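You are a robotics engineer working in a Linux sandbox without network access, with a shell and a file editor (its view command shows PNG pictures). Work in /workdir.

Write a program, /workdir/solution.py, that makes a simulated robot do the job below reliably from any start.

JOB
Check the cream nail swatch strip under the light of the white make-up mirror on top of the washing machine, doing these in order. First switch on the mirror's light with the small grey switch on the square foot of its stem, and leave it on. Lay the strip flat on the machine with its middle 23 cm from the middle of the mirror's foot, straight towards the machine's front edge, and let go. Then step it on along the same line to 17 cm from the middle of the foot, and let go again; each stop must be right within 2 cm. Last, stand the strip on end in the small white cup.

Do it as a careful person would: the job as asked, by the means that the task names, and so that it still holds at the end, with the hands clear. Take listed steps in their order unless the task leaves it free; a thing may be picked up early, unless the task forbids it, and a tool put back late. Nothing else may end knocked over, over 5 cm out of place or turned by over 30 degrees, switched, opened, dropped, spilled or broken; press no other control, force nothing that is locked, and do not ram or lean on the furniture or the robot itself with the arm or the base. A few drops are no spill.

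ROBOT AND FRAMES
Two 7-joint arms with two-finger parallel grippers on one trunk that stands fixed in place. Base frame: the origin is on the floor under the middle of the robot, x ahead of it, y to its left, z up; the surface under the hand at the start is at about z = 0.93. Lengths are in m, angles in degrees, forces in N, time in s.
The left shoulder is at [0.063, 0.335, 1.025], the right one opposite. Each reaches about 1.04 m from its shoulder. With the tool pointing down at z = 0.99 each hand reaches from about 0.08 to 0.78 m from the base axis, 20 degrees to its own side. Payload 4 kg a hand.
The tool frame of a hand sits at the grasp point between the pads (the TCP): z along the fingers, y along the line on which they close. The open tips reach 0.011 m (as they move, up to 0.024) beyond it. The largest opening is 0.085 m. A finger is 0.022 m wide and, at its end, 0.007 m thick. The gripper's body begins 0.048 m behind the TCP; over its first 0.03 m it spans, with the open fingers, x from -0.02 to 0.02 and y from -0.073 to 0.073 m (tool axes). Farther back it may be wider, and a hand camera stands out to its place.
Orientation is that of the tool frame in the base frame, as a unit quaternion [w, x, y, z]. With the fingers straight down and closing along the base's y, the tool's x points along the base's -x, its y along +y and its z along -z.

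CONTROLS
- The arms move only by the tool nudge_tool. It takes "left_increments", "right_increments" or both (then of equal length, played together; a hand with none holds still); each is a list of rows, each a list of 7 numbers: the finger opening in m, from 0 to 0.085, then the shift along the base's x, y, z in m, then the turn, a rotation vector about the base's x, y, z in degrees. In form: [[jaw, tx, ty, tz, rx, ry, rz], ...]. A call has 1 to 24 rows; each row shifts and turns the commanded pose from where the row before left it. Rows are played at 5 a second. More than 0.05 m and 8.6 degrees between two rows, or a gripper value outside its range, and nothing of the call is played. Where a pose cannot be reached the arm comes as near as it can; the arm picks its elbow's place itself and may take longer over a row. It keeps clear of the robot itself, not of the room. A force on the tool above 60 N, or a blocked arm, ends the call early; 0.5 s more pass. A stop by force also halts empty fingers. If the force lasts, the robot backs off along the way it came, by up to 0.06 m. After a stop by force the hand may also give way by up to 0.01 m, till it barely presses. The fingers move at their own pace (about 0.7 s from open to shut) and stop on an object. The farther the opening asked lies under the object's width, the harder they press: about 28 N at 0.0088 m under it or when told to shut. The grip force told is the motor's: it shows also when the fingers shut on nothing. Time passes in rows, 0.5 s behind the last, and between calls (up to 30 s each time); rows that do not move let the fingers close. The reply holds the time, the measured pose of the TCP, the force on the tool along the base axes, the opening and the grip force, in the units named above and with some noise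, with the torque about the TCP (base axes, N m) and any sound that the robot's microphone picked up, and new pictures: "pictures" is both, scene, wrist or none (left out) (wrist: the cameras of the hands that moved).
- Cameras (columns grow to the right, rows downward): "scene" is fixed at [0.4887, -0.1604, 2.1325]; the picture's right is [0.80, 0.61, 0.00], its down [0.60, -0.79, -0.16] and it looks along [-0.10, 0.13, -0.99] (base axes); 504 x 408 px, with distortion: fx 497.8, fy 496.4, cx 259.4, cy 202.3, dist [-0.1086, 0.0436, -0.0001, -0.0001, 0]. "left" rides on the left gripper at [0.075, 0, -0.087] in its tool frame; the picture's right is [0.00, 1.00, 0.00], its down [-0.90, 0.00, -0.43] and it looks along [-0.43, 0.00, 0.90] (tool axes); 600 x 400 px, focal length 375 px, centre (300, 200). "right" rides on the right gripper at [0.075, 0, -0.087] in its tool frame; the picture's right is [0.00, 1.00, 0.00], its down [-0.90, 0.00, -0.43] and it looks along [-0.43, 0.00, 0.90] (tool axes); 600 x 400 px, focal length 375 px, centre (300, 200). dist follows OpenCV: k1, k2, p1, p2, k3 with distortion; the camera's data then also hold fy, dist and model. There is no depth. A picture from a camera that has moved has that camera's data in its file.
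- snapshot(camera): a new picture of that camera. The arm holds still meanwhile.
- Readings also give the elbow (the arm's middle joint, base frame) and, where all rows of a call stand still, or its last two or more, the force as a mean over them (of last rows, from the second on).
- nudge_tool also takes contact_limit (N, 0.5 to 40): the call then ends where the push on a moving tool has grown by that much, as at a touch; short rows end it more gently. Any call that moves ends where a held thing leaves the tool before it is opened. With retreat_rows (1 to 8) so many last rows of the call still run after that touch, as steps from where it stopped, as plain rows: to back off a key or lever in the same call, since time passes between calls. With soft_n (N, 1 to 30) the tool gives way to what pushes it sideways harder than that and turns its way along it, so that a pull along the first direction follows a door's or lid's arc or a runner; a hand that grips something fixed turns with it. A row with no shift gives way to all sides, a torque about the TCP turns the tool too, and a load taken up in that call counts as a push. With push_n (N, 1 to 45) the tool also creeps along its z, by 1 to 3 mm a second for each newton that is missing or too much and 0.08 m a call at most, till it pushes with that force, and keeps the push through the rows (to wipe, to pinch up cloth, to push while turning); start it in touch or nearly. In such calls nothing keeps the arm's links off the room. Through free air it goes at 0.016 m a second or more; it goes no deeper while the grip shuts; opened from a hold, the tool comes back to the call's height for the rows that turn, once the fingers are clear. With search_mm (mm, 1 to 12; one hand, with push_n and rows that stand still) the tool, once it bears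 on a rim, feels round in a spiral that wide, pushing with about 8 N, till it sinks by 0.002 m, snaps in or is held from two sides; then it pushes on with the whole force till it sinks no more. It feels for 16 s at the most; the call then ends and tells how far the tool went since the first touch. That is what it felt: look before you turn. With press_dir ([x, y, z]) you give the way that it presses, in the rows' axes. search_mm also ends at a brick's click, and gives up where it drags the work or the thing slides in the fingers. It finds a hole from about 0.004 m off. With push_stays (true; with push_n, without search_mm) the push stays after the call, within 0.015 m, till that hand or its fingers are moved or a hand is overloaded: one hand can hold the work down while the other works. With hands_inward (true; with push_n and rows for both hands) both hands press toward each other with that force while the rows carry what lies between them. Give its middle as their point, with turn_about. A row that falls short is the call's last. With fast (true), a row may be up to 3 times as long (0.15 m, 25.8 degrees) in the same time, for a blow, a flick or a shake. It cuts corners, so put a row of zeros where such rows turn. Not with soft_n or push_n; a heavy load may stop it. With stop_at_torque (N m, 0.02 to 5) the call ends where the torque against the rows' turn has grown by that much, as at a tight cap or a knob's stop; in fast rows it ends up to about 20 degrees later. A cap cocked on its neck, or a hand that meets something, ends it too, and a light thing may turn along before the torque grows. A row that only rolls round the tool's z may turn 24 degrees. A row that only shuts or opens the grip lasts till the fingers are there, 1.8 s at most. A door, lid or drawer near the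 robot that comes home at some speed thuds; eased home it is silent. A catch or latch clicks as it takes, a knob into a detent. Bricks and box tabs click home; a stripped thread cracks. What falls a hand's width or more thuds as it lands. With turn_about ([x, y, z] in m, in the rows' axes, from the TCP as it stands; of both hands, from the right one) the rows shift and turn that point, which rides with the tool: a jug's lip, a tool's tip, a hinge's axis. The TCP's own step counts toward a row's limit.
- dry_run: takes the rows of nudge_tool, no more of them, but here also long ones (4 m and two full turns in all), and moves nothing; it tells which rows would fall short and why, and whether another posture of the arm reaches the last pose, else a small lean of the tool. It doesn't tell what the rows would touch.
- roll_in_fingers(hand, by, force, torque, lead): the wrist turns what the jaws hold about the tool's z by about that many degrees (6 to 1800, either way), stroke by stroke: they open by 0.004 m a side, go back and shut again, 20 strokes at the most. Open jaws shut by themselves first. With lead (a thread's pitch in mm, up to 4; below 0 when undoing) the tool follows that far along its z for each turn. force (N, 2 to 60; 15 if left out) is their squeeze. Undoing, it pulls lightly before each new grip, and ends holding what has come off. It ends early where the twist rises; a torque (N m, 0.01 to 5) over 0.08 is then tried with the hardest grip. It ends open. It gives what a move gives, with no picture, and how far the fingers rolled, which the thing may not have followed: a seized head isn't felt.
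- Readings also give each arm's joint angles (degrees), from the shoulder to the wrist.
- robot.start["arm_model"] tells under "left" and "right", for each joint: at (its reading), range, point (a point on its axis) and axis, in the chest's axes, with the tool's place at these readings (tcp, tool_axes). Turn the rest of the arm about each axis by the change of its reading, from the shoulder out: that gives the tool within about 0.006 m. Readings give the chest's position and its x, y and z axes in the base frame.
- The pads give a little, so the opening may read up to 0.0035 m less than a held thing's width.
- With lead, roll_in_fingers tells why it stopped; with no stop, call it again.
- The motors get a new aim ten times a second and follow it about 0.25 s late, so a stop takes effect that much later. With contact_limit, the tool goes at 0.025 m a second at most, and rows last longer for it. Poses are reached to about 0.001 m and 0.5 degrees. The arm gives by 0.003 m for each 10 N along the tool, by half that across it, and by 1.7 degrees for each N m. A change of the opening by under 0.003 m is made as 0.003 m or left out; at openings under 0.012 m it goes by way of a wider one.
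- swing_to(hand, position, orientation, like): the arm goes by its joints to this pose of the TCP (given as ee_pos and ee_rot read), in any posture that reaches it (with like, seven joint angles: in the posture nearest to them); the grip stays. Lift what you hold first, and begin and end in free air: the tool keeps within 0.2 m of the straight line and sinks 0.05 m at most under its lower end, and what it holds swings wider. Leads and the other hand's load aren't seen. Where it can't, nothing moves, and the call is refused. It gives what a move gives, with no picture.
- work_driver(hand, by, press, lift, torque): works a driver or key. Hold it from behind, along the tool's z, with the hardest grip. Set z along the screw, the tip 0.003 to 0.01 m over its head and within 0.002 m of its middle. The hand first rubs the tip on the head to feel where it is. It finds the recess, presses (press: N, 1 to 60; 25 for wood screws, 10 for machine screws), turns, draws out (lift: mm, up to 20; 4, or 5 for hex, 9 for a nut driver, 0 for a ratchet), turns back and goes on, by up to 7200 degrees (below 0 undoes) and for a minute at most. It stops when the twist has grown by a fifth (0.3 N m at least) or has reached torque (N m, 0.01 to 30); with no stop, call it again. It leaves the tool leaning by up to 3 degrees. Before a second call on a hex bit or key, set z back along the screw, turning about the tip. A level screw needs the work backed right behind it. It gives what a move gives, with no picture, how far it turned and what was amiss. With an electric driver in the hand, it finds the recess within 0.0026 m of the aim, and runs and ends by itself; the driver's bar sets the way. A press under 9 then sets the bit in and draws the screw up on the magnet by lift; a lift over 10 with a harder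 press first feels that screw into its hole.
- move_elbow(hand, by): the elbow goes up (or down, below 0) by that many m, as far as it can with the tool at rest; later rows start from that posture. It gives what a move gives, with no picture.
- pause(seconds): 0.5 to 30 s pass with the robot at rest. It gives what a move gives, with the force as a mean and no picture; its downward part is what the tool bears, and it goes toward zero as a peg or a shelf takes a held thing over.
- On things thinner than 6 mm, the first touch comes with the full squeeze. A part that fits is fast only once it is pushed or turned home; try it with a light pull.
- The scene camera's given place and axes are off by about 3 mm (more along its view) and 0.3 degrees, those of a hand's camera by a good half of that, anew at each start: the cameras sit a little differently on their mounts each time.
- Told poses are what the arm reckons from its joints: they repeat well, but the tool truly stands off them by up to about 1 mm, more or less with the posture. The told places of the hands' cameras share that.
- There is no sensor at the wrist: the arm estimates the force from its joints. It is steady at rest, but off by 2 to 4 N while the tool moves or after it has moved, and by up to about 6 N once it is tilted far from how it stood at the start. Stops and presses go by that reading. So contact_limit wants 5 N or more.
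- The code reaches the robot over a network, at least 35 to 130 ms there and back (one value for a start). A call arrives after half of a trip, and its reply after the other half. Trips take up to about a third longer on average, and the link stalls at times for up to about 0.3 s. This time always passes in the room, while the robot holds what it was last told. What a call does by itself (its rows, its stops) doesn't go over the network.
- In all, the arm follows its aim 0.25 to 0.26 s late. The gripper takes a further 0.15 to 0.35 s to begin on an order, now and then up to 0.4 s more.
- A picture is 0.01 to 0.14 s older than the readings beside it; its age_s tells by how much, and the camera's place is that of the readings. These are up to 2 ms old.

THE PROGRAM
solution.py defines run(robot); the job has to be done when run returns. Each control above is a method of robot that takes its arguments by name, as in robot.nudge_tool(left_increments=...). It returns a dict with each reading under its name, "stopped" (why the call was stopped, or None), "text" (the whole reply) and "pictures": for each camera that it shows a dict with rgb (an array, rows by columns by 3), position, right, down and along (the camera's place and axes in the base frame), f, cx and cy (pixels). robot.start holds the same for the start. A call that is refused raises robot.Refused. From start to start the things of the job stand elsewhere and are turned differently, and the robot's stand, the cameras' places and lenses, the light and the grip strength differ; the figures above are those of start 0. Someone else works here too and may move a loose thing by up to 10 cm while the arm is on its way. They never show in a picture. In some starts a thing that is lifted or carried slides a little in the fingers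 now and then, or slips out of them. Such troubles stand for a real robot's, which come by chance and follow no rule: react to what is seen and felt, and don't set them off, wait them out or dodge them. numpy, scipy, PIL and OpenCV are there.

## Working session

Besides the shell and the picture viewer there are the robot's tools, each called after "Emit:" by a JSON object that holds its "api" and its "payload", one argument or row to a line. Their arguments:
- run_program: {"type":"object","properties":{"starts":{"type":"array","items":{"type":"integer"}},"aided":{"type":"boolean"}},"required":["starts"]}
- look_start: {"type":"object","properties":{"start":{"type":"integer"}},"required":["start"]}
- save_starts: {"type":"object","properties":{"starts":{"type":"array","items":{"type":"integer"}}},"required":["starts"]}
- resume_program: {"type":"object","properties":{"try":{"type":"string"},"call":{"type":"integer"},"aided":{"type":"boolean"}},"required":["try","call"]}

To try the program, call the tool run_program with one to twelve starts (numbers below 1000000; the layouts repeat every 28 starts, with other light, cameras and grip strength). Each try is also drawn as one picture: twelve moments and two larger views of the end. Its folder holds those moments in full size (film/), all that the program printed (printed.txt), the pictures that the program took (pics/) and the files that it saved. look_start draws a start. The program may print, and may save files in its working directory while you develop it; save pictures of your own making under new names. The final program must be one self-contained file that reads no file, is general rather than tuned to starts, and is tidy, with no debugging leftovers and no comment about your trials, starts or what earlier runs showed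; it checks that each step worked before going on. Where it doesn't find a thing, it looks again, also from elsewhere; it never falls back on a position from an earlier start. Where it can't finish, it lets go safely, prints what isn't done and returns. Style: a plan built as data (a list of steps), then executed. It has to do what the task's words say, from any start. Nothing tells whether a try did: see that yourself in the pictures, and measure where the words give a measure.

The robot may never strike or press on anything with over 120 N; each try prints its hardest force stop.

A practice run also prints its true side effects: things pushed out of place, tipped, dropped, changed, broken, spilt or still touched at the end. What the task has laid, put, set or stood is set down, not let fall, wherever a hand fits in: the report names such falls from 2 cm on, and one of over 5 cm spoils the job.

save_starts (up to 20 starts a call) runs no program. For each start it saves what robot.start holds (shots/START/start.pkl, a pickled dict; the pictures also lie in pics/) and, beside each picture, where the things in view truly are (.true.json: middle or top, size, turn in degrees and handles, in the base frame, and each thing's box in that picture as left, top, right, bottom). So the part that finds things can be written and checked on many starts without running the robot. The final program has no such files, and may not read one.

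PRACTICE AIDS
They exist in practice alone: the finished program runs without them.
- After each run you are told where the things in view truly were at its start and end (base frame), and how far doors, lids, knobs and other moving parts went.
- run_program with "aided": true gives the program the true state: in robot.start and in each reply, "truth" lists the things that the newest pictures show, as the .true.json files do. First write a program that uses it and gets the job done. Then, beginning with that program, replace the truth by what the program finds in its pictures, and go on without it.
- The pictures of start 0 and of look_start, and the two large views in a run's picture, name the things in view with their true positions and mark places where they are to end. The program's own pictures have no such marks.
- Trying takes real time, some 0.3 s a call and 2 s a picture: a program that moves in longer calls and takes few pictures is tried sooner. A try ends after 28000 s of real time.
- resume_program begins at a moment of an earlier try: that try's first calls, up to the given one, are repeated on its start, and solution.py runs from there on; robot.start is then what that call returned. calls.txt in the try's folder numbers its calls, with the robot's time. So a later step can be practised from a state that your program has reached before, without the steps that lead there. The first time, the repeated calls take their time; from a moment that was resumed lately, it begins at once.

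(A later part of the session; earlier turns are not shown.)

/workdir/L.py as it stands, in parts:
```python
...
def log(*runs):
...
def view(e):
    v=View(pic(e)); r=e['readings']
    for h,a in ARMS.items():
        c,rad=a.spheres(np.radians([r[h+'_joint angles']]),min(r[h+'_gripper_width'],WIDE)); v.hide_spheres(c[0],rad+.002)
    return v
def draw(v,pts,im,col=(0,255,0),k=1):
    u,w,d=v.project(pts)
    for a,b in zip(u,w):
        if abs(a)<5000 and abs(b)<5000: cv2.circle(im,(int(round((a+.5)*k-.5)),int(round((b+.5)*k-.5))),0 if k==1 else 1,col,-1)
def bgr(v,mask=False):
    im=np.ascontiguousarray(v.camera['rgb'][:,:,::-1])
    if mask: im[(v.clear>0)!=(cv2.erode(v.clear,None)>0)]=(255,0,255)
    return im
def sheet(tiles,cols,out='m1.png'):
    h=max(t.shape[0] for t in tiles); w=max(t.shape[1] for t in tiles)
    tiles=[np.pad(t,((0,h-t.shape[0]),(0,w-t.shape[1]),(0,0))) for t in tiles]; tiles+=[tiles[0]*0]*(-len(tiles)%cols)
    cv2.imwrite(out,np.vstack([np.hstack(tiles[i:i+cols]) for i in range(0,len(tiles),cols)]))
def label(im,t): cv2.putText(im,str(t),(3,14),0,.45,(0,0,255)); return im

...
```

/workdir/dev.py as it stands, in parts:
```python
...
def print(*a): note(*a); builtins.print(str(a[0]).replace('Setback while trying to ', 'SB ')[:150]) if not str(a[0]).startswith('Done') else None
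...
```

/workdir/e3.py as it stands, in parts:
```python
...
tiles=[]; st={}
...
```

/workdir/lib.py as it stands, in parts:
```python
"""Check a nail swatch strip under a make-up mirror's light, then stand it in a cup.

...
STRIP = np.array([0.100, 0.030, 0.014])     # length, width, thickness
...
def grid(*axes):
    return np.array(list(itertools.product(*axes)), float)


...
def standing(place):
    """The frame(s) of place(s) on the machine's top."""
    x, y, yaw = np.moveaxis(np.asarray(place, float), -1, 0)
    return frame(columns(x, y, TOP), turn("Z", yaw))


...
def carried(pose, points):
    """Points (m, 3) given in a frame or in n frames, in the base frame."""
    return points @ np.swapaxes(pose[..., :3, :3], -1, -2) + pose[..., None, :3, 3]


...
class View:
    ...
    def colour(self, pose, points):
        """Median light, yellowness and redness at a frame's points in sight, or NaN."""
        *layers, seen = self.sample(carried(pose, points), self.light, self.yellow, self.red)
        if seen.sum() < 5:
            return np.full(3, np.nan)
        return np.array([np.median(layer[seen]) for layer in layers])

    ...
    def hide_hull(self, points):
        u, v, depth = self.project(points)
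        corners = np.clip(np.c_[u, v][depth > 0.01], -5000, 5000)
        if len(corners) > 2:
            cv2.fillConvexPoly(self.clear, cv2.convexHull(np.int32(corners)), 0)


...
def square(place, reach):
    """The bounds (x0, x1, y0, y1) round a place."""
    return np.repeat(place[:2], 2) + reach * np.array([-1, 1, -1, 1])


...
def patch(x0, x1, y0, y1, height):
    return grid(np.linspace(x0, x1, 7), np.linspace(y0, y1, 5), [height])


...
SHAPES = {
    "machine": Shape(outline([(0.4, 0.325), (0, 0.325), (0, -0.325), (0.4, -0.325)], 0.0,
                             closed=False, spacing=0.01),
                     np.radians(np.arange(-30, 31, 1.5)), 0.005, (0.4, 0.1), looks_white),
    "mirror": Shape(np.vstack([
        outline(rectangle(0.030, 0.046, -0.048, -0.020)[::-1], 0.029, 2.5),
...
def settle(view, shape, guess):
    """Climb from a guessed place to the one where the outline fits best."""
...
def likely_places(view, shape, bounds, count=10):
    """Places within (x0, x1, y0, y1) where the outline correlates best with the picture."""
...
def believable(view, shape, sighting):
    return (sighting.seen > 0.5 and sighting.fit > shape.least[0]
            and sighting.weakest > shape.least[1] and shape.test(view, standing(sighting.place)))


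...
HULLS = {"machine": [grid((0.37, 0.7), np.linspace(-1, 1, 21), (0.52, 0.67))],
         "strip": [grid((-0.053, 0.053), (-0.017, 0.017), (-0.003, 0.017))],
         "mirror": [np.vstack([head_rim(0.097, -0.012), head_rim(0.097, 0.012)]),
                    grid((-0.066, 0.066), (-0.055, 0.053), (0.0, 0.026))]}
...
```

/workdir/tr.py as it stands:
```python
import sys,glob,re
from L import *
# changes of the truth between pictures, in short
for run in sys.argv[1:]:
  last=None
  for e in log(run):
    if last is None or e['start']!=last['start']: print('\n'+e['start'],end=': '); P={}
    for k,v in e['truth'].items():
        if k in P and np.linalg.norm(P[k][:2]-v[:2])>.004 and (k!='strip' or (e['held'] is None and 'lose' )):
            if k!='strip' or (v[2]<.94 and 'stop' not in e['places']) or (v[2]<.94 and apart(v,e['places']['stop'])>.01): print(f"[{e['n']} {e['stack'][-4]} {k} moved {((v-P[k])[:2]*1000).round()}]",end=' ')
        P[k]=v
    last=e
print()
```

```bash
cd /workdir && export OMP_NUM_THREADS=1 && python tr.py 8 && cut -c1-230 runs/008_start21/dev.txt
```

```text
0: [55 stand_in_cup strip moved [-100.   -5.]] 
13: [40 shift_strip strip moved [65. 62.]] 
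21: [21 shift_strip strip moved [-10.  88.]] 
5: [40 shift_strip strip moved [39. 35.]] 
  1 t7.5 swing l [0.3319, 0.4191, 1.1523] q[13, -17, 26, 101, 2, 80, 24] w0.0853 F[-0.5, -0.4, 0.5]  
  2 t14.0 swing r [0.3317, -0.4189, 1.1521] q[14, -17, 28, 101, 2, 80, 24] w0.0853 F[1.7, 1.6, 0.8]  
  3 snap scene {'mirror': [0.658, 0.114], 'strip': [0.464, 0.032, 0.937], 'cup': [0.331, 0.151, 0.968], 'pot': [0.519, -0.26, 0.939]} (90.0, 0)
  -> look 2.3s ('machine [0.301 0.018] 0.1 | mirror [0.661 0.108] -0.7 e[ 2.6 -5.6] | pot [ 0.523 -0.267] 0.0 e[ 4.3 -6.6] | cup [0.334 0.145] 0.0 e[ 2.7 -5.6] | strip [0.467 0.026] -0.8 e[ 3.1 -6.4]', set())
  -> choose 2.7s ('right', array([[1.0472, 0.8727]]))
  4 t22.9 nudge r [0.663, 0.0259, 1.0754] q[20, 30, 4, 80, -55, 42, 77] w0.0853 F[0.4, -1.2, 1.0]  
  5 snap right {'mirror': [0.658, 0.114], 'strip': [0.464, 0.032, 0.937], 'cup': [0.331, 0.151, 0.968], 'pot': [0.519, -0.26, 0.939]} (90.0, 0)
  -> inspect 0.3s mirror [0.66  0.115] -0.2 e[2.3 1.1] lit False
  6 t25.2 nudge r [0.663, 0.0256, 1.0752] q[19, 30, 4, 81, -55, 42, 77] w0.0 F[0.5, -0.9, 0.5]  
  7 t29.8 nudge r [0.6916, 0.0831, 0.995] q[22, 41, 1, 77, -60, 34, 82] w0.0 F[1.5, 1.2, 1.3]  
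  8 snap right {'mirror': [0.658, 0.114], 'strip': [0.464, 0.032, 0.937], 'cup': [0.331, 0.151, 0.968], 'pot': [0.519, -0.26, 0.939]} (90.0, 0)
  -> has_left 0.0s ('mirror', False)
  9 t31.9 nudge r [0.6917, 0.0835, 0.9833] q[21, 42, -2, 78, -62, 32, 85] w0.0 F[0.4, 1.3, 9.9] click 
  -> lower 0.0s 0.0
  10 t32.8 nudge r [0.6923, 0.0819, 0.9954] q[22, 41, 0, 77, -59, 34, 81] w0.0 F[0.8, 1.6, -0.6]  
  11 t34.1 nudge r [0.6627, 0.0325, 1.0756] q[21, 31, 4, 80, -55, 42, 76] w0.0 F[2.4, 0.3, 1.3]  
  12 t35.9 nudge r [0.6627, 0.0326, 1.0753] q[21, 31, 4, 80, -55, 42, 76] w0.0853 F[2.4, 0.3, 1.3]  
  13 snap right {'mirror': [0.658, 0.114], 'strip': [0.464, 0.032, 0.937], 'cup': [0.331, 0.151, 0.968], 'pot': [0.519, -0.26, 0.939]} (90.0, 0)
  -> inspect 0.3s mirror [0.659 0.115] 0.0 e[0.9 1.4] lit True
Done: switch on the mirror's light
  14 snap scene {'mirror': [0.658, 0.114], 'strip': [0.464, 0.032, 0.937], 'cup': [0.331, 0.151, 0.968]} (90.0, 0)
  -> has_left 0.3s ('mirror', False)
  -> has_left 0.0s ('pot', False)
  -> has_left 0.0s ('cup', False)
  -> has_left 0.2s ('strip', False)
  -> look 0.6s ('machine [0.301 0.018] 0.1 | mirror [0.659 0.115] 0.0 e[0.9 1.4] | pot [ 0.523 -0.267] 0.0 | cup [0.334 0.145] 0.0 e[ 2.7 -5.6] | strip [0.467 0.026] -0.8 e[ 3.1 -6.4]', set())
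  -> choose 8.1s ('left', array([[ 0.  ,  0.  , -0.02,  0.  ,  0.  ]]))
  15 t49.7 nudge r [0.3343, -0.4171, 1.1532] q[16, -17, 28, 101, 3, 80, 22] w0.0853 F[1.3, 0.9, 1.2]  
  16 t50.5 swing r [0.333, -0.4186, 1.1514] q[16, -17, 28, 101, 3, 80, 22] w0.0853 F[1.4, 1.3, 1.8]  
  17 t53.6 nudge l [0.4468, 0.026, 1.0697] q[37, 25, -3, 69, 1, 85, -38] w0.0853 F[0.3, -0.1, 1.9]  
  18 snap left {'mirror': [0.658, 0.114], 'strip': [0.464, 0.032, 0.937], 'cup': [0.331, 0.151, 0.968]} (90.0, 0)
  -> inspect 0.2s strip [0.464 0.032] 0.2 e[-0.2 -0.5]
  19 t55.5 nudge l [0.4468, 0.0256, 1.0702] q[37, 25, -2, 69, 1, 85, -38] w0.0463 F[0.0, -0.6, 1.5]  
  20 t59.5 nudge l [0.4432, 0.0313, 0.9849] q[36, 27, -2, 83, 1, 70, -39] w0.0463 F[-0.2, -0.1, 1.6]  
  21 snap left {'mirror': [0.658, 0.114], 'strip': [0.454, 0.12, 0.937], 'cup': [0.331, 0.151, 0.968]} (89.0, 0)
  -> has_left 0.2s ('strip', True)
  22 t61.1 nudge l [0.4435, 0.0317, 1.0707] q[36, 24, -2, 71, 1, 85, -39] w0.0463 F[-0.8, 0.1, 0.5]  
  23 snap scene {'mirror': [0.658, 0.114], 'strip': [0.454, 0.12, 0.937], 'pot': [0.519, -0.26, 0.939]} (89.0, 0)
  -> has_left 0.2s ('mirror', False)
  -> has_left 0.0s ('pot', False)
  -> has_left 0.0s ('cup', False)
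  -> has_left 0.0s ('strip', False)
  -> look 0.3s ('machine [0.301 0.018] 0.1 | mirror [0.659 0.115] 0.0 e[0.9 1.4] | pot [ 0.523 -0.267] 0.0 e[ 4.3 -6.6] | cup [0.334 0.145] 0.0 | strip [0.464 0.032] 0.2 e[  9.8 -88.5]', set())
  -> choose 7.4s ('left', array([[ 0.  ,  0.  , -0.02,  0.  ,  0.  ]]))
  24 t69.6 nudge l [0.4434, 0.0317, 1.0702] q[36, 24, -2, 71, 1, 85, -39] w0.0463 F[-0.7, 0.2, 0.5]  
  25 t71.1 nudge l [0.4434, 0.0317, 1.0702] q[36, 24, -2, 71, 1, 85, -39] w0.0853 F[-0.8, 0.2, 0.4]  
  26 snap left {'mirror': [0.658, 0.114], 'strip': [0.454, 0.12, 0.937], 'cup': [0.331, 0.151, 0.968], 'pot': [0.519, -0.26, 0.939]} (89.0, 0)
  -> inspect 0.2s strip [0.454 0.115] -1.8 e[ 0.3 -4.7]
  -> choose 6.7s ('right', array([[3.1416, 0.    , 0.    , 0.    , 3.1416]]))
  27 t81.2 nudge l [0.3322, 0.4195, 1.1519] q[11, -16, 26, 101, 2, 80, 25] w0.0853 F[-0.8, -0.2, 0.5]  
  28 t82.0 swing l [0.3324, 0.4192, 1.1518] q[14, -17, 27, 101, 3, 80, 23] w0.0853 F[-0.3, -1.5, 1.4]  
  29 t85.2 nudge r [0.393, -0.1507, 1.1118] q[38, 6, 17, 88, -9, 84, 75] w0.0853 F[1.2, -0.3, 1.1]  
  30 t89.1 nudge r [0.4549, 0.1161, 1.0721] q[48, 43, -1, 39, 0, 98, 130] w0.0853 F[0.3, -0.4, 0.3]  
  31 snap right {'mirror': [0.658, 0.114], 'strip': [0.454, 0.12, 0.937], 'cup': [0.331, 0.151, 0.968], 'pot': [0.519, -0.26, 0.939]} (89.0, 0)
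  -> inspect 0.2s strip [0.453 0.122] -0.8 e[-0.9  1.9]
  32 t91.0 nudge r [0.4548, 0.116, 1.072] q[48, 43, -1, 39, 0, 99, 130] w0.0463 F[0.3, -0.4, 0.3]  
  33 t95.0 nudge r [0.4531, 0.1225, 0.9864] q[49, 43, 0, 54, 0, 83, 130] w0.0463 F[1.0, 1.7, 1.9]  
  34 snap right {'mirror': [0.658, 0.114], 'strip': [0.454, 0.12, 0.937], 'cup': [0.331, 0.151, 0.968], 'pot': [0.519, -0.26, 0.939]} (89.0, 0)
  -> has_left 0.2s ('strip', False)
  35 t98.0 nudge r [0.4536, 0.1229, 0.9574] q[49, 44, 0, 57, 0, 79, 130] w0.0463 F[0.4, 1.9, 2.5]  
  -> lower 0.0s 0.0
  36 t99.5 nudge r [0.4536, 0.1229, 0.9574] q[49, 44, 0, 57, 0, 79, 130] w0.03 F[0.4, 1.8, 2.9]  
  37 t101.0 nudge r [0.4533, 0.1225, 0.9876] q[48, 43, -1, 53, 0, 84, 130] w0.03 F[0.9, 0.1, -0.5]  
  38 t101.8 nudge r [0.4288, 0.1157, 0.9873] q[50, 40, -1, 60, 1, 80, 129] w0.03 F[1.8, 2.2, 0.0]  
  39 t104.6 nudge r [0.4289, 0.1163, 0.9572] q[50, 41, 0, 64, 0, 76, 130] w0.03 F[-0.6, 1.2, 5.6]  
  -> lower 0.0s 0.0
  40 t106.1 nudge r [0.4288, 0.1164, 0.9553] q[50, 41, 0, 64, 0, 75, 130] w0.0461 F[0.8, 1.6, 1.6]  
  41 t107.4 nudge r [0.4289, 0.1164, 0.9876] q[50, 40, 0, 60, 0, 80, 130] w0.0461 F[0.0, 0.8, 0.3]  
  42 t109.2 nudge r [0.4286, 0.1158, 1.0722] q[50, 39, -1, 45, 0, 96, 130] w0.0461 F[1.3, 0.7, 0.6]  
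  43 t111.0 nudge r [0.4285, 0.1158, 1.0722] q[50, 39, -1, 45, 0, 96, 130] w0.0848 F[1.2, 0.6, 0.8]  
  44 snap right {'mirror': [0.658, 0.114], 'strip': [0.43, 0.117, 0.937], 'cup': [0.331, 0.151, 0.968], 'pot': [0.519, -0.26, 0.939]} (90.0, 0)
  -> inspect 0.2s strip [0.429 0.119] 0.0 e[-1.1  1.9]
  45 snap scene {'mirror': [0.658, 0.114], 'strip': [0.43, 0.117, 0.937], 'cup': [0.331, 0.151, 0.968], 'pot': [0.519, -0.26, 0.939]} (90.0, 0)
  -> has_left 0.3s ('mirror', False)
  -> has_left 0.0s ('pot', False)
  -> has_left 0.0s ('cup', False)
  -> has_left 0.0s ('strip', False)
  -> look 0.3s ('machine [0.301 0.018] 0.1 | mirror [0.659 0.115] 0.0 e[0.9 1.4] | pot [ 0.523 -0.267] 0.0 e[ 4.3 -6.6] | cup [0.334 0.145] 0.0 e[ 2.7 -5.6] | strip [0.429 0.119] 0.0 e[-1.1  1.9]', set())
Done: lay the strip 23 cm from the mirror's foot
  46 snap scene {'mirror': [0.658, 0.114], 'strip': [0.43, 0.117, 0.937], 'cup': [0.331, 0.151, 0.968], 'pot': [0.519, -0.26, 0.939]} (90.0, 0)
  -> has_left 0.2s ('mirror', False)
  -> has_left 0.0s ('pot', False)
  -> has_left 0.0s ('cup', False)
  -> has_left 0.0s ('strip', False)
  -> look 0.3s ('machine [0.301 0.018] 0.1 | mirror [0.659 0.115] 0.0 e[0.9 1.4] | pot [ 0.523 -0.267] 0.0 e[ 4.3 -6.6] | cup [0.334 0.145] 0.0 e[ 2.7 -5.6] | strip [0.429 0.119] 0.0 e[-1.1  1.9]', set())
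  -> choose 13.1s ('right', array([[3.1416, 0.    , 0.02  , 0.    , 3.1416]]))
  47 t126.0 nudge r [0.4086, 0.1195, 1.0727] q[51, 37, -1, 49, 1, 94, 128] w0.0848 F[1.2, 0.5, 0.9]  
  48 snap right {'mirror': [0.658, 0.114], 'strip': [0.43, 0.117, 0.937], 'cup': [0.331, 0.151, 0.968], 'pot': [0.519, -0.26, 0.939]} (90.0, 0)
  -> inspect 0.3s strip [0.429 0.119] -0.2 e[-0.9  1.9]
  49 t128.1 nudge r [0.4087, 0.1195, 1.0727] q[51, 37, -1, 48, 1, 94, 128] w0.0461 F[1.3, 0.5, 0.9]  
  50 t132.0 nudge r [0.4095, 0.12, 0.9879] q[52, 38, 0, 62, 0, 80, 128] w0.0461 F[0.1, 1.5, 2.9]  
  51 snap right {'mirror': [0.658, 0.114], 'strip': [0.43, 0.117, 0.937], 'cup': [0.331, 0.151, 0.968], 'pot': [0.519, -0.26, 0.939]} (90.0, 0)
  -> has_left 0.2s ('strip', False)
  52 t135.0 nudge r [0.4091, 0.1202, 0.9575] q[52, 39, -1, 66, 0, 75, 127] w0.0461 F[1.0, 1.0, 2.7]  
  -> lower 0.0s 0.0
  53 t136.6 nudge r [0.409, 0.12, 0.9581] q[52, 39, -1, 66, 0, 75, 127] w0.03 F[0.9, 1.1, 2.2]  
  54 t137.9 nudge r [0.4092, 0.1202, 0.9882] q[51, 38, -1, 62, 0, 80, 127] w0.03 F[0.9, 1.6, -0.8]  
  55 t138.9 nudge r [0.4693, 0.1158, 0.9883] q[47, 44, 0, 52, 0, 84, 133] w0.03 F[0.2, 0.9, 0.5]  
  56 t141.7 nudge r [0.4693, 0.1158, 0.9583] q[47, 45, 0, 56, 0, 80, 133] w0.03 F[0.0, 1.1, 4.4]  
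  -> lower 0.0s 0.0
  57 t143.0 nudge r [0.4694, 0.1159, 0.9559] q[47, 45, 0, 56, 0, 79, 133] w0.0461 F[0.0, 1.1, 1.0]  
  58 t144.2 nudge r [0.469, 0.1158, 0.9879] q[47, 44, 0, 52, 0, 84, 132] w0.0461 F[-0.9, 0.8, -0.2]  
  59 t145.9 nudge r [0.4689, 0.1158, 1.073] q[47, 45, -1, 35, 1, 100, 132] w0.0461 F[0.9, 1.8, -0.3]  
  60 t147.3 nudge r [0.4689, 0.1159, 1.0735] q[47, 45, -1, 35, 1, 101, 132] w0.0848 F[0.9, 1.6, -0.1]  
  61 snap right {'mirror': [0.658, 0.114], 'strip': [0.491, 0.116, 0.937], 'cup': [0.331, 0.151, 0.968], 'pot': [0.519, -0.26, 0.939]} (90.0, 0)
  -> inspect 0.2s strip [0.489 0.118] -0.2 e[-1.6  2.5]
  62 snap scene {'mirror': [0.658, 0.114], 'strip': [0.491, 0.116, 0.937], 'cup': [0.331, 0.151, 0.968], 'pot': [0.519, -0.26, 0.939]} (90.0, 0)
  -> has_left 0.2s ('mirror', False)
  -> has_left 0.0s ('pot', False)
  -> has_left 0.0s ('cup', False)
  -> has_left 0.0s ('strip', False)
  -> look 0.3s ('machine [0.301 0.018] 0.1 | mirror [0.659 0.115] 0.0 e[0.9 1.4] | pot [ 0.523 -0.267] 0.0 e[ 4.3 -6.6] | cup [0.334 0.145] 0.0 e[ 2.7 -5.6] | strip [0.489 0.118] -0.2 e[-1.6  2.5]', set())
Done: step the strip on to 17 cm from the mirror's foot
  63 snap scene {'mirror': [0.658, 0.114], 'strip': [0.491, 0.116, 0.937], 'cup': [0.331, 0.151, 0.968], 'pot': [0.519, -0.26, 0.939]} (90.0, 0)
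  -> has_left 0.2s ('mirror', False)
  -> has_left 0.0s ('pot', False)
  -> has_left 0.0s ('cup', False)
  -> has_left 0.0s ('strip', False)
  -> look 0.3s ('machine [0.301 0.018] 0.1 | mirror [0.659 0.115] 0.0 e[0.9 1.4] | pot [ 0.523 -0.267] 0.0 e[ 4.3 -6.6] | cup [0.334 0.145] 0.0 e[ 2.7 -5.6] | strip [0.489 0.118] -0.2 e[-1.6  2.5]', set())
  -> choose 0.5s None
  -> choose 3.0s ('left', array([[ 0.    ,  0.5236, -0.039 ,  0.    , -1.7453, -3.1416,  0.06  ]]))
  -> choose 8.7s ('left', array([[0.    , 0.5236, 0.    , 0.    , 0.    ]]))
  64 t163.8 nudge r [0.3997, -0.152, 1.1139] q[35, 7, 16, 87, -9, 84, 76] w0.0848 F[1.1, 1.9, 0.2]  
  65 t167.1 nudge r [0.3313, -0.4196, 1.154] q[15, -17, 28, 101, 3, 80, 23] w0.0848 F[0.0, 2.9, -0.1]  
  66 t167.9 swing r [0.3326, -0.4194, 1.1525] q[15, -17, 28, 101, 3, 80, 23] w0.0848 F[-0.7, 2.1, 0.8]  
  67 t171.2 nudge l [0.4489, 0.1194, 1.0637] q[22, 4, -20, 108, 28, 49, -57] w0.0853 F[-0.6, -0.3, 1.7]  
  68 snap left {'mirror': [0.658, 0.114], 'strip': [0.491, 0.116, 0.937], 'cup': [0.331, 0.151, 0.968], 'pot': [0.519, -0.26, 0.939]} (90.0, 0)
  -> inspect 0.2s strip [0.491 0.116] 0.0 e[-0.4 -0.3]
  69 t173.9 nudge l [0.4488, 0.1184, 1.0626] q[23, 4, -20, 108, 28, 49, -57] w0.0463 F[-1.1, -0.2, 1.1]  
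  70 t177.8 nudge l [0.4873, 0.1149, 0.9879] q[24, 13, -17, 112, 39, 38, -67] w0.0463 F[-0.5, -1.4, 1.3]  
  71 snap left {'mirror': [0.658, 0.114], 'strip': [0.491, 0.116, 0.937], 'cup': [0.331, 0.151, 0.968], 'pot': [0.519, -0.26, 0.939]} (90.0, 0)
  -> has_left 0.2s ('strip', False)
  72 t180.8 nudge l [0.4874, 0.1154, 0.9584] q[26, 16, -14, 115, 44, 33, -74] w0.0463 F[-1.0, -1.2, 1.5]  
  -> lower 0.0s 0.0
  73 t182.3 nudge l [0.4875, 0.1155, 0.9585] q[26, 16, -14, 115, 44, 33, -74] w0.03 F[-1.0, -1.2, 1.5]  
  74 t183.7 nudge l [0.4877, 0.1153, 0.9879] q[24, 13, -16, 112, 39, 38, -67] w0.03 F[-0.8, -0.7, 0.2]  
  75 t185.3 nudge l [0.4864, 0.117, 0.9884] q[37, 21, -10, 101, 40, 58, -98] w0.03 F[0.2, -0.9, 1.0]  
  76 t188.0 nudge l [0.4871, 0.1168, 0.9585] q[38, 23, -9, 104, 42, 54, -102] w0.03 F[-0.7, -0.9, 4.3]  
  -> lower 0.0s 0.0
  77 t189.4 nudge l [0.4861, 0.1167, 0.9564] q[38, 23, -9, 104, 42, 54, -102] w0.0461 F[-0.8, 0.4, 1.1]  
  78 t190.5 nudge l [0.4862, 0.1164, 0.9885] q[37, 20, -10, 101, 40, 58, -98] w0.0461 F[-1.8, 0.2, 0.5]  
  79 t192.3 nudge l [0.4542, 0.098, 1.0641] q[40, 15, -12, 94, 35, 71, -94] w0.0461 F[-0.7, -0.4, 0.5]  
  80 t193.8 nudge l [0.4545, 0.0981, 1.0636] q[40, 15, -12, 94, 35, 71, -94] w0.0848 F[-0.6, -1.4, 1.2]  
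  81 snap left {'mirror': [0.658, 0.114], 'strip': [0.49, 0.118, 0.937], 'cup': [0.331, 0.151, 0.968], 'pot': [0.519, -0.26, 0.939]} (119.0, 0)
  -> inspect 0.2s strip [0.489 0.118] 29.8 e[-0.7 -0.5]
  -> choose 2.9s ('right', array([[ 0.    ,  0.5236, -0.039 ,  0.    ,  2.0944,  3.1416,  0.06  ]]))
  82 t199.8 nudge l [0.3307, 0.4197, 1.1522] q[30, -21, 36, 101, 9, 81, 16] w0.0848 F[0.2, -1.6, 2.0]  
  83 t201.4 swing l [0.3315, 0.4193, 1.1524] q[15, -17, 28, 101, 3, 80, 23] w0.0848 F[0.4, -0.7, 1.7]  
  84 t205.1 nudge r [0.4208, 0.079, 1.0636] q[40, 16, -21, 94, 27, 48, -43] w0.0848 F[1.5, 0.3, 0.6]  
  85 snap right {'mirror': [0.658, 0.114], 'strip': [0.49, 0.118, 0.937], 'cup': [0.331, 0.151, 0.968], 'pot': [0.519, -0.26, 0.939]} (119.0, 0)
Setback while trying to stand the strip on end in the cup: the strip isn't where it was expected
  86 t209.8 nudge r [0.3326, -0.4191, 1.1517] q[12, -16, 26, 101, 2, 80, 24] w0.0848 F[-0.1, 2.7, 0.7]  
  87 t210.6 swing r [0.3324, -0.4191, 1.1518] q[14, -17, 27, 101, 3, 80, 23] w0.0848 F[0.1, 2.5, 0.5]  
  88 snap scene {'mirror': [0.658, 0.114], 'strip': [0.49, 0.118, 0.937], 'cup': [0.331, 0.151, 0.968], 'pot': [0.519, -0.26, 0.939]} (119.0, 0)
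  -> sees_strip_in_cup 0.0s False
  89 snap scene {'mirror': [0.658, 0.114], 'strip': [0.49, 0.118, 0.937], 'cup': [0.331, 0.151, 0.968], 'pot': [0.519, -0.26, 0.939]} (119.0, 0)
  -> has_left 0.2s ('mirror', False)
  -> has_left 0.0s ('pot', False)
  -> has_left 0.0s ('cup', False)
  -> look 1.1s ('machine [0.301 0.018] 0.1 | mirror [0.659 0.115] 0.0 e[0.9 1.4] | pot [ 0.523 -0.267] 0.0 e[ 4.3 -6.6] | cup [0.334 0.145] 0.0 e[ 2.7 -5.6] | strip [0.489 0.118] 29.8 e[-0.7 -0.5]', {'strip'})
  90 t213.8 nudge r [0.3606, -0.1995, 1.2198] q[17, -10, -13, 86, 8, 86, -29] w0.0848 F[-0.5, -0.5, 1.3]  
  91 snap right {'mirror': [0.658, 0.114], 'strip': [0.49, 0.118, 0.937], 'cup': [0.331, 0.151, 0.968], 'pot': [0.519, -0.26, 0.939]} (119.0, 0)
  -> look 0.9s ('machine [0.301 0.018] 0.1 | mirror [0.659 0.115] 0.0 e[0.9 1.4] | pot [ 0.523 -0.267] 0.0 e[ 4.3 -6.6] | cup [0.334 0.145] 0.0 e[ 2.7 -5.6] | strip [0.489 0.118] 29.8 e[-0.7 -0.5]', {'strip'})
  92 t216.3 nudge r [0.3596, -0.239, 1.2198] q[15, -28, -13, 109, 16, 59, -32] w0.0848 F[0.1, 2.2, 2.0]  
  93 snap right {'mirror': [0.658, 0.114], 'strip': [0.49, 0.118, 0.937], 'cup': [0.331, 0.151, 0.968], 'pot': [0.519, -0.26, 0.939]} (119.0, 0)
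  -> look 0.8s ('machine [0.301 0.018] 0.1 | mirror [0.659 0.115] 0.0 e[0.9 1.4] | pot [ 0.523 -0.267] 0.0 e[ 4.3 -6.6] | cup [0.334 0.145] 0.0 e[ 2.7 -5.6] | strip [0.489 0.118] 29.8 e[-0.7 -0.5]', {'strip'})
  94 t218.6 nudge r [0.3594, -0.1998, 1.2194] q[22, -36, -9, 124, 18, 35, -26] w0.0848 F[0.0, -1.2, 1.6]  
  95 snap right {'mirror': [0.658, 0.114], 'strip': [0.49, 0.118, 0.937], 'cup': [0.331, 0.151, 0.968], 'pot': [0.519, -0.26, 0.939]} (119.0, 0)
  -> look 0.8s ('machine [0.301 0.018] 0.1 | mirror [0.659 0.115] 0.0 e[0.9 1.4] | pot [ 0.523 -0.267] 0.0 e[ 4.3 -6.6] | cup [0.334 0.145] 0.0 e[ 2.7 -5.6] | strip [0.489 0.118] 29.6 e[-0.9  0.1]', set())
  -> choose 3.2s ('right', array([[ 0.    ,  0.5236, -0.039 ,  0.    ,  1.7453,  3.1416, -0.06  ]]))
  -> choose 3.2s ('right', array([[ 0.    ,  0.5236, -0.039 ,  0.    ,  1.7453,  3.1416, -0.06  ]]))
  96 t229.2 nudge r [0.42, 0.0785, 1.0637] q[27, 18, -39, 93, 36, 51, -50] w0.0848 F[0.5, 1.5, 0.4]  
  97 snap right {'mirror': [0.658, 0.114], 'strip': [0.49, 0.118, 0.937], 'cup': [0.331, 0.151, 0.968], 'pot': [0.519, -0.26, 0.939]} (119.0, 0)
  -> inspect 0.2s strip [0.49  0.117] 29.2 e[-0.2 -0.7]
  98 t231.8 nudge r [0.42, 0.0786, 1.0628] q[27, 18, -39, 94, 36, 50, -50] w0.0461 F[0.2, 1.6, 0.6]  
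  99 t235.8 nudge r [0.4532, 0.0968, 0.9878] q[31, 27, -32, 96, 44, 42, -57] w0.0461 F[1.4, 0.8, 2.4]  
  100 snap right {'mirror': [0.658, 0.114], 'strip': [0.49, 0.118, 0.937], 'cup': [0.331, 0.151, 0.968], 'pot': [0.519, -0.26, 0.939]} (119.0, 0)
  -> has_left 0.2s ('strip', False)
  101 t238.8 nudge r [0.4536, 0.0971, 0.9578] q[33, 28, -30, 99, 48, 37, -62] w0.0461 F[0.8, 1.9, 3.0]  
  -> lower 0.0s 0.0
  102 t240.3 nudge r [0.4535, 0.0971, 0.9578] q[33, 28, -30, 99, 48, 37, -61] w0.03 F[0.8, 1.9, 3.1]  
  103 t241.7 nudge r [0.453, 0.097, 0.9885] q[32, 26, -32, 96, 44, 42, -57] w0.03 F[1.8, 0.6, -0.9]  
  104 snap scene {'mirror': [0.658, 0.114], 'strip': [0.489, 0.117, 0.967], 'cup': [0.331, 0.151, 0.968], 'pot': [0.519, -0.26, 0.939]} (120.0, 0)
  -> has_left 0.2s ('mirror', False)
  -> has_left 0.0s ('pot', False)
  -> has_left 0.0s ('cup', False)
  -> look 0.3s ('machine [0.301 0.018] 0.1 | mirror [0.659 0.115] 0.0 e[0.9 1.4] | pot [ 0.523 -0.267] 0.0 e[ 4.3 -6.6] | cup [0.334 0.145] 0.0 e[ 2.7 -5.6] | strip [0.49  0.117] 29.2 e[0.8 0.3]', {'strip'})
  -> choose 0.6s ('right', array([[ 2.0944,  3.1416, -0.06  ]]))
  105 t247.3 nudge r [0.4354, 0.111, 1.0547] q[6, 25, -48, 93, 3, 37, -63] w0.03 F[1.7, 1.3, -0.2]  
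  106 t251.9 nudge r [0.4172, 0.125, 1.12] q[10, 38, -43, 62, -16, 77, -102] w0.03 F[1.9, 0.8, 0.8]  
  107 snap right {'mirror': [0.658, 0.114], 'strip': [0.412, 0.133, 1.071], 'cup': [0.331, 0.151, 0.968], 'pot': [0.519, -0.26, 0.939]} (30.0, 76)
  -> inspect 0.0s cup [0.329 0.151] 0.0 e[-1.7  0.1]
  108 t255.6 nudge r [0.3412, 0.1348, 1.113] q[-3, 38, -56, 86, -32, 59, -88] w0.03 F[3.3, 1.4, 1.4]  
  109 snap right {'mirror': [0.658, 0.114], 'strip': [0.329, 0.155, 1.07], 'cup': [0.331, 0.151, 0.968]} (30.0, 94)
  -> has_left 0.0s ('cup', False)
  110 t259.2 nudge r [0.3413, 0.1344, 1.0688] q[-3, 42, -55, 91, -32, 54, -83] w0.03 F[2.8, 1.4, 1.4]  
  111 t262.5 nudge r [0.3408, 0.1348, 1.0375] q[-3, 45, -56, 93, -31, 50, -80] w0.03 F[3.2, 3.0, 2.6]  stopped in row 14 (right hand): the force on the tool changed by as much as was asked; the commanded pose now 
  -> lower 0.0s 0.0099
  112 t263.9 nudge r [0.3408, 0.1348, 1.0375] q[-3, 45, -56, 93, -31, 50, -80] w0.0461 F[3.3, 2.9, 2.3]  
  113 t265.8 nudge r [0.3731, 0.076, 1.1065] q[-11, 39, -56, 87, -31, 64, -83] w0.0461 F[1.6, 2.3, 1.3]  
  114 snap right {'mirror': [0.658, 0.114], 'strip': [0.328, 0.156, 0.989], 'cup': [0.331, 0.151, 0.968], 'pot': [0.519, -0.26, 0.939]} (30.0, 91)
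  -> sees_strip_in_cup 0.1s True
  115 t270.9 nudge r [0.3535, -0.1728, 1.1288] q[-111, 23, -130, 114, -11, 55, -38] w0.0461 F[1.5, 2.0, 2.3]  
  116 t275.9 nudge r [0.3327, -0.4211, 1.1511] q[-113, 32, -130, 99, 26, 87, -6] w0.0461 F[0.8, 2.6, 1.3]  
  117 t283.6 swing r [0.3322, -0.4191, 1.152] q[13, -17, 27, 101, 3, 80, 23] w0.0461 F[0.3, 2.9, 1.3]  
  118 snap scene {'mirror': [0.658, 0.114], 'strip': [0.328, 0.156, 0.989], 'cup': [0.331, 0.151, 0.968], 'pot': [0.519, -0.26, 0.939]} (30.0, 90)
  -> sees_strip_in_cup 0.0s True
Done: stand the strip on end in the cup
```

View /workdir/runs/008_start21/film.png

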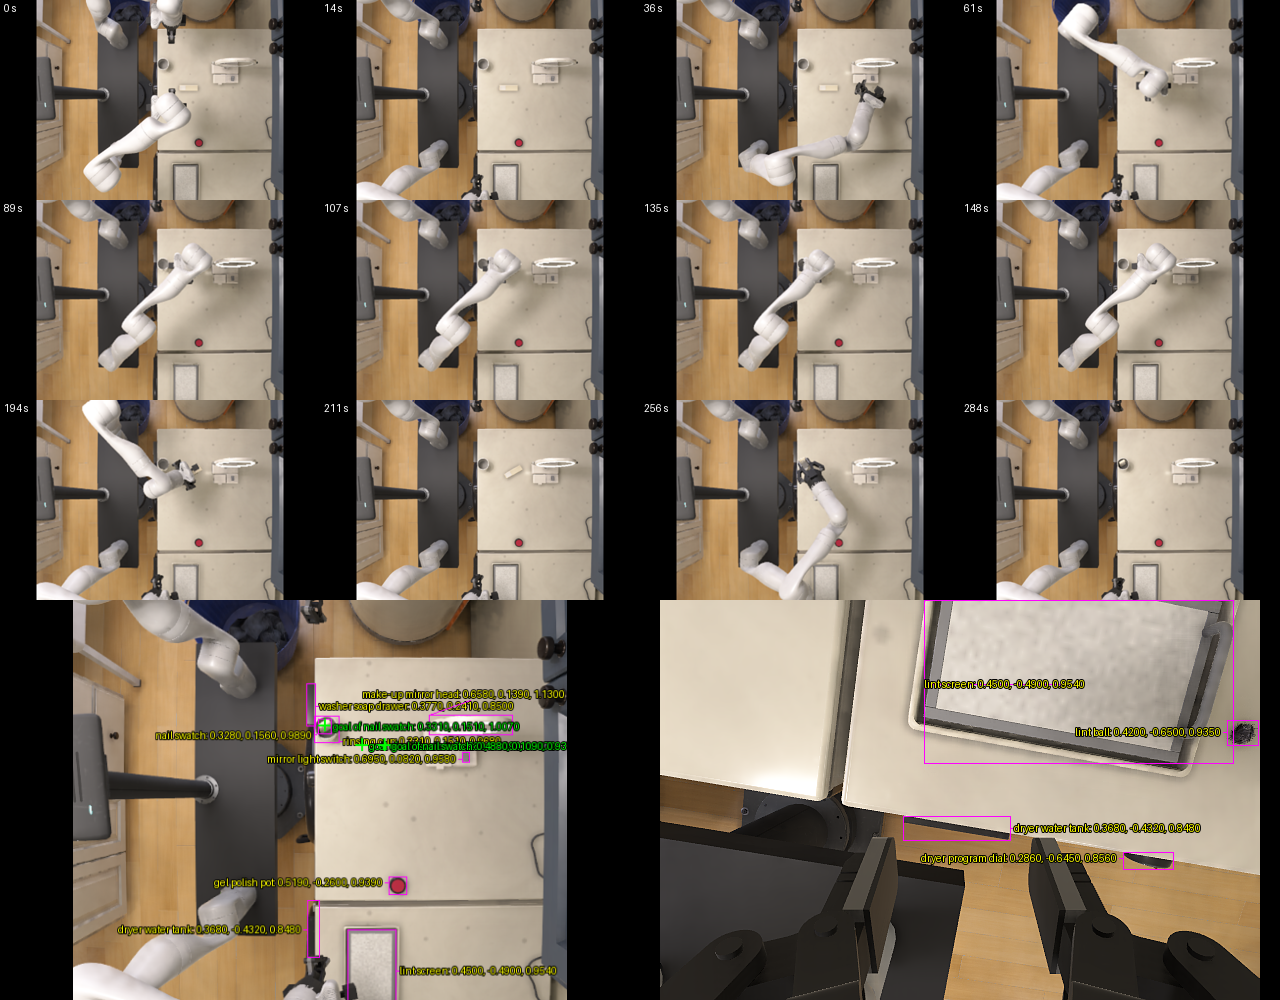

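```bash
cd /workdir && export OMP_NUM_THREADS=1 && python e3.py all 8 && cat > e9.py <<'E'
from L import *
import sys
np.set_printoptions(precision=3,suppress=True,linewidth=220)
# e9.py name run start n n n : the true candidate in these pictures
name,run,start=sys.argv[1:4]; ns=[int(x) for x in sys.argv[4:]]; tiles=[]
for e in log(run):
    if e['start']!=start or e['n'] not in ns: continue
    v=view(e); sh=SHAPES[name]
    if name!='mirror' and 'mirror' in e['places']:
        for pts in HULLS['mirror']: v.hide_hull(carried(standing(e['places']['mirror']),pts))
    im=bgr(v,True)
    if name in e['truth']:
        t=e['truth'][name]; yaw=np.radians(e['T']['nail swatch']['yaw']-90) if name=='strip' else 0
        s=max((settle(v,sh,[t[0],t[1],yaw+k]) for k in ((0,np.pi) if name=='strip' else (0,))),key=lambda s:s.fit)
        print(e['id'],'true',s,sh.test(v,standing(s.place)))
        draw(v,carried(standing(s.place),sh.edges[:,:3]),im)
        if name=='strip':
            pose=standing(s.place)
            face = v.colour(pose, patch(-0.005, 0.042, -0.008, 0.008, STRIP[2])); lab = v.colour(pose, patch(-0.04, -0.02, -0.008, 0.008, STRIP[2]))
            print('  face',face,'label',lab,'beside',v.colour(pose,grid(np.linspace(-0.005, 0.042, 7), (-0.038, -0.03, 0.03, 0.038), [0])))
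    for p in likely_places(v,sh,square(e['places'][name],.13))[:4]:
        s=settle(v,sh,p); print('   cand',s.place,'%.2f %.2f %.2f'%s[1:],believable(v,sh,s))
    tiles.append(label(im,e['id']))
sheet(tiles,min(len(tiles),2),'m2.png')
E
python e9.py strip 8 21 85 91 93 26
```

```text
8/21:85 strip [ 0.1 -0.9] 29.2 fit 0.80 w 0.70 seen 1.00 False | -
mirror 8 fit, weakest, seen, err, false
 [[0.58 0.42 0.91 1.67 0.  ]
 [0.59 0.44 0.91 1.67 0.  ]
 [0.71 0.66 0.92 2.16 0.  ]
 [0.74 0.7  0.93 3.96 0.  ]
 [0.74 0.7  0.93 4.12 0.  ]]
strip 28 fit, weakest, seen, err, false
 [[0.59 0.36 1.   0.44 0.  ]
 [0.76 0.5  1.   0.54 0.  ]
 [0.81 0.74 1.   1.93 0.47]
 [0.85 0.82 1.   3.25 0.55]
 [0.85 0.83 1.   4.71 0.59]]
cup 4 fit, weakest, seen, err, false
 [[0.83 0.75 1.   1.57 0.  ]
 [0.84 0.76 1.   1.58 0.  ]
 [0.88 0.84 1.   3.11 0.  ]
 [0.91 0.88 1.   5.16 0.  ]
 [0.91 0.89 1.   5.27 0.  ]]
8/21:26 true Sighting(place=array([ 0.454,  0.115, -0.032]), fit=np.float64(0.5880905562057201), weakest=np.float64(0.3566929382857138), seen=np.float64(1.0)) True
  face [5.145 0.166 0.06 ] label [5.276 0.061 0.023] beside [5.092 0.114 0.037]
   cand [ 0.454  0.115 -0.031] 0.59 0.36 1.00 True
   cand [ 0.455  0.116 -3.146] 0.47 0.28 1.00 False
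   cand [ 0.465  0.116 -0.02 ] 0.33 -0.02 1.00 False
   cand [ 0.488  0.116 -0.022] 0.35 0.21 0.87 False
8/21:85 true Sighting(place=array([0.49 , 0.117, 0.51 ]), fit=np.float64(0.7948653932573843), weakest=np.float64(0.7221456532835983), seen=np.float64(1.0)) False
  face [5.492 0.156 0.039] label [5.44  0.098 0.072] beside [5.457 0.136 0.082]
   cand [0.49  0.117 0.509] 0.80 0.70 1.00 False
   cand [ 0.49   0.117 -2.64 ] 0.61 0.46 1.00 False
   cand [0.521 0.134 0.524] 0.41 0.05 1.00 False
   cand [ 0.502  0.123 -2.645] 0.40 -0.01 1.00 False
8/21:91 true Sighting(place=array([0.487, 0.119, 0.547]), fit=np.float64(0.33087304212177815), weakest=np.float64(0.5634203116242652), seen=np.float64(0.3179543963254593)) False
  face [nan nan nan] label [5.437 0.069 0.058] beside [5.316 0.14  0.083]
   cand [0.488 0.119 0.54 ] 0.33 0.57 0.32 False
   cand [0.443 0.132 2.056] 0.29 0.66 0.29 False
   cand [0.513 0.043 2.143] 0.13 0.08 1.00 False
   cand [ 0.461  0.053 -2.494] 0.15 0.00 1.00 False
8/21:93 true Sighting(place=array([0.494, 0.121, 0.437]), fit=np.float64(0.03224970600654009), weakest=0.0, seen=np.float64(0.03434629265091864)) False
  face [nan nan nan] label [nan nan nan] beside [5.358 0.137 0.083]
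   cand [0.615 0.015 0.41 ] 0.21 0.02 1.00 False
   cand [ 0.629  0.027 -3.009] 0.25 0.06 1.00 False
   cand [ 0.55   0.003 -0.148] 0.15 0.05 1.00 False
   cand [0.562 0.002 2.995] 0.16 -0.01 1.00 False
```

View /workdir/m2.png

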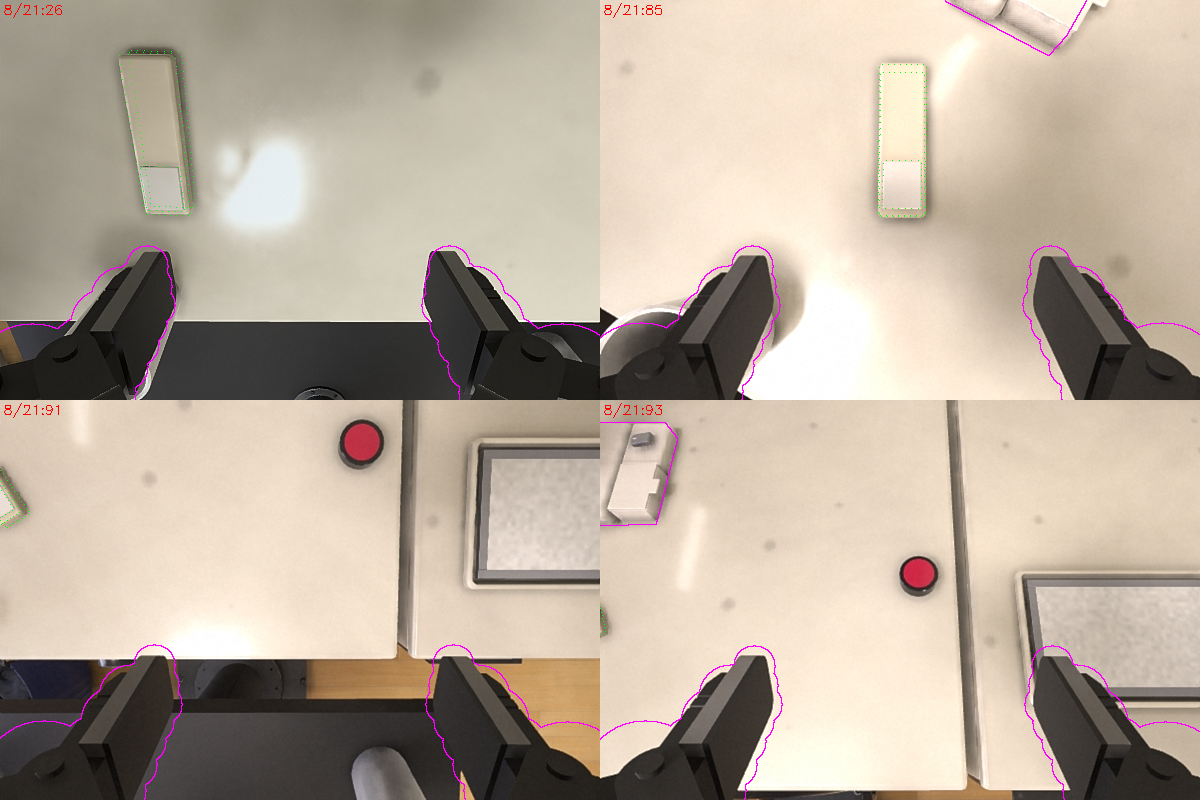

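```bash
cd /workdir && cat > brief.py <<'E'
import sys,re,glob
# the decisions of a run, in short
for d in sorted(glob.glob(f'runs/{int(sys.argv[1]):03d}_start*')):
    if len(sys.argv)>2 and d.split('start')[1] not in sys.argv[2:]: continue
    print('==',d); n=0; out=[]
    for l in open(d+'/dev.txt'):
        l=l.strip(); m=re.match(r'(\d+) ',l)
        if m: n=int(m.group(1))
        if l.startswith('-> choose'): out.append(f"{n}:C"+re.sub(r'\s+|array|[()\[\]\']','',l.split('s',2)[2]))
        elif l.startswith('-> inspect'): out.append(f"{n}:"+re.sub(r'\[[^e]*\] ','',l.split('s ',1)[1],1).replace('  ',' '))
        elif l.startswith('-> has_left') and 'True' in l: out.append(f"{n}:LEFT"+l.split('s ',1)[1].split(',')[0])
        elif l.startswith('-> lower') and not l.endswith(' 0.0'): out.append(f"{n}:low {l.split()[-1]}")
        elif l.startswith('-> sees'): out.append(f"{n}:incup {l.split()[-1]}")
        elif l.startswith(('Setback','Not','Trace')): out.append(f"{n}:{l.upper()[-60:]}")
        elif l.startswith('Done'): out.append('DONE\n')
        elif m and 'stopped' in l and 'as much as was asked' not in l: out.append(f"{n}:STOP {l[l.index('stopped'):][:90]}")
        elif m and ('thud' in l): out.append(f"{n}:THUD")
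    print(' '.join(out).rstrip())
E
python brief.py 8 0 13 5
```

```text
== runs/008_start0
3:Cright,1.0472,0.8727 5:mirror -0.4 e[1.7 1.3] lit False 9:low 0.0097 13:mirror 0.1 e[0. 1.9] lit True DONE
 14:Cleft,0.,0.2618,0.,0.,0. 18:strip 0.2 e[-0.  2.3] 26:low 0.0019 31:strip 0.4 e[0.1 2.6] DONE
 33:Cleft,0.,0.7854,0.,0.,0. 35:strip 0.6 e[-0.7 2.6] 48:strip 0.6 e[-1.5 2.9] DONE
 50:Cleft,0.,0.8378,-0.039,0.,0.6981,3.1416,-0.06 50:Cleft,0.,0.8378,-0.039,0.,0.6981,3.1416,-0.06 52:strip 0.4 e[-1.5 2.7] 55:LEFT('strip' 57:LEFT('strip' 60:Cleft,0.,0.5236,-0.039,0.,0.3491,3.1416,-0.06 63:strip 0.2 e[-1.5 2.8] 70:Cleft,0.3491,3.1416,-0.06 73:cup 0.0 e[ 0.2 -2.7] 77:low 0.0049 80:incup True 84:incup True DONE
== runs/008_start13
3:Cright,1.0472,0.8727 5:mirror 0.2 e[1.4 3.9] lit False 9:low 0.0088 13:mirror 0.4 e[1.3 3.5] lit True DONE
 14:Cright,0.,0.2618,0.02,0.004,3.1416 16:strip 0.0 e[-0.7 2.5] 25:low 0.0026 30:strip -180.0 e[-0.8 2.6] DONE
 32:Cleft,0.,0.5236,-0.02,0.,0. 37:strip -180.0 e[0.2 0.6] 40:LEFT('strip' 42:LEFT('strip' 42:Cleft,0.,0.7854,0.,0.,0. 45:strip -180.0 e[-1.  0.8] 58:strip -180.6 e[-0.8 1. ] DONE
 60:Cleft,0.,0.8378,-0.039,0.,0.6981,3.1416,-0.06 60:Cleft,0.,0.8378,-0.039,0.,0.6981,3.1416,-0.06 62:strip -180.8 e[-1. 1.] 69:Cleft,0.6981,3.1416,-0.06 72:cup 0.0 e[-3.4 -4. ] 79:incup True 83:incup True DONE
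== runs/008_start5
3:Cright,1.0472,0.8727 5:mirror 0.0 e[1.4 1.6] lit False 13:mirror 0.2 e[0.8 1.5] lit True DONE
 14:Cright,0.,-0.2618,0.,0.,3.1416 16:strip 0.0 e[-0.8 1.5] 30:strip -179.8 e[1.8 0. ] DONE
 32:Cleft,0.,0.5236,0.,0.,0. 37:strip -179.6 e[-0.9 -1.7] 40:LEFT('strip' 42:LEFT('strip' 42:Cleft,0.,0.5236,-0.02,0.,0. 45:strip -178.8 e[-1.5 -0.4] 58:strip -179.2 e[-1.5 -1.3] DONE
 60:Cright,0.,0.8378,-0.039,0.,1.7453,3.1416,-0.06 60:Cright,0.,0.8378,-0.039,0.,1.7453,3.1416,-0.06 64:strip -179.6 e[-0.2 1. ] 71:Cright,1.7453,3.1416,-0.06 74:cup 0.0 e[0.1 4.5] 81:incup True 85:incup True DONE/workdir/brief.py:10: DeprecationWarning: 'count' is passed as positional argument
  elif l.startswith('-> inspect'): out.append(f"{n}:"+re.sub(r'\[[^e]*\] ','',l.split('s ',1)[1],1).replace('  ',' '))
```

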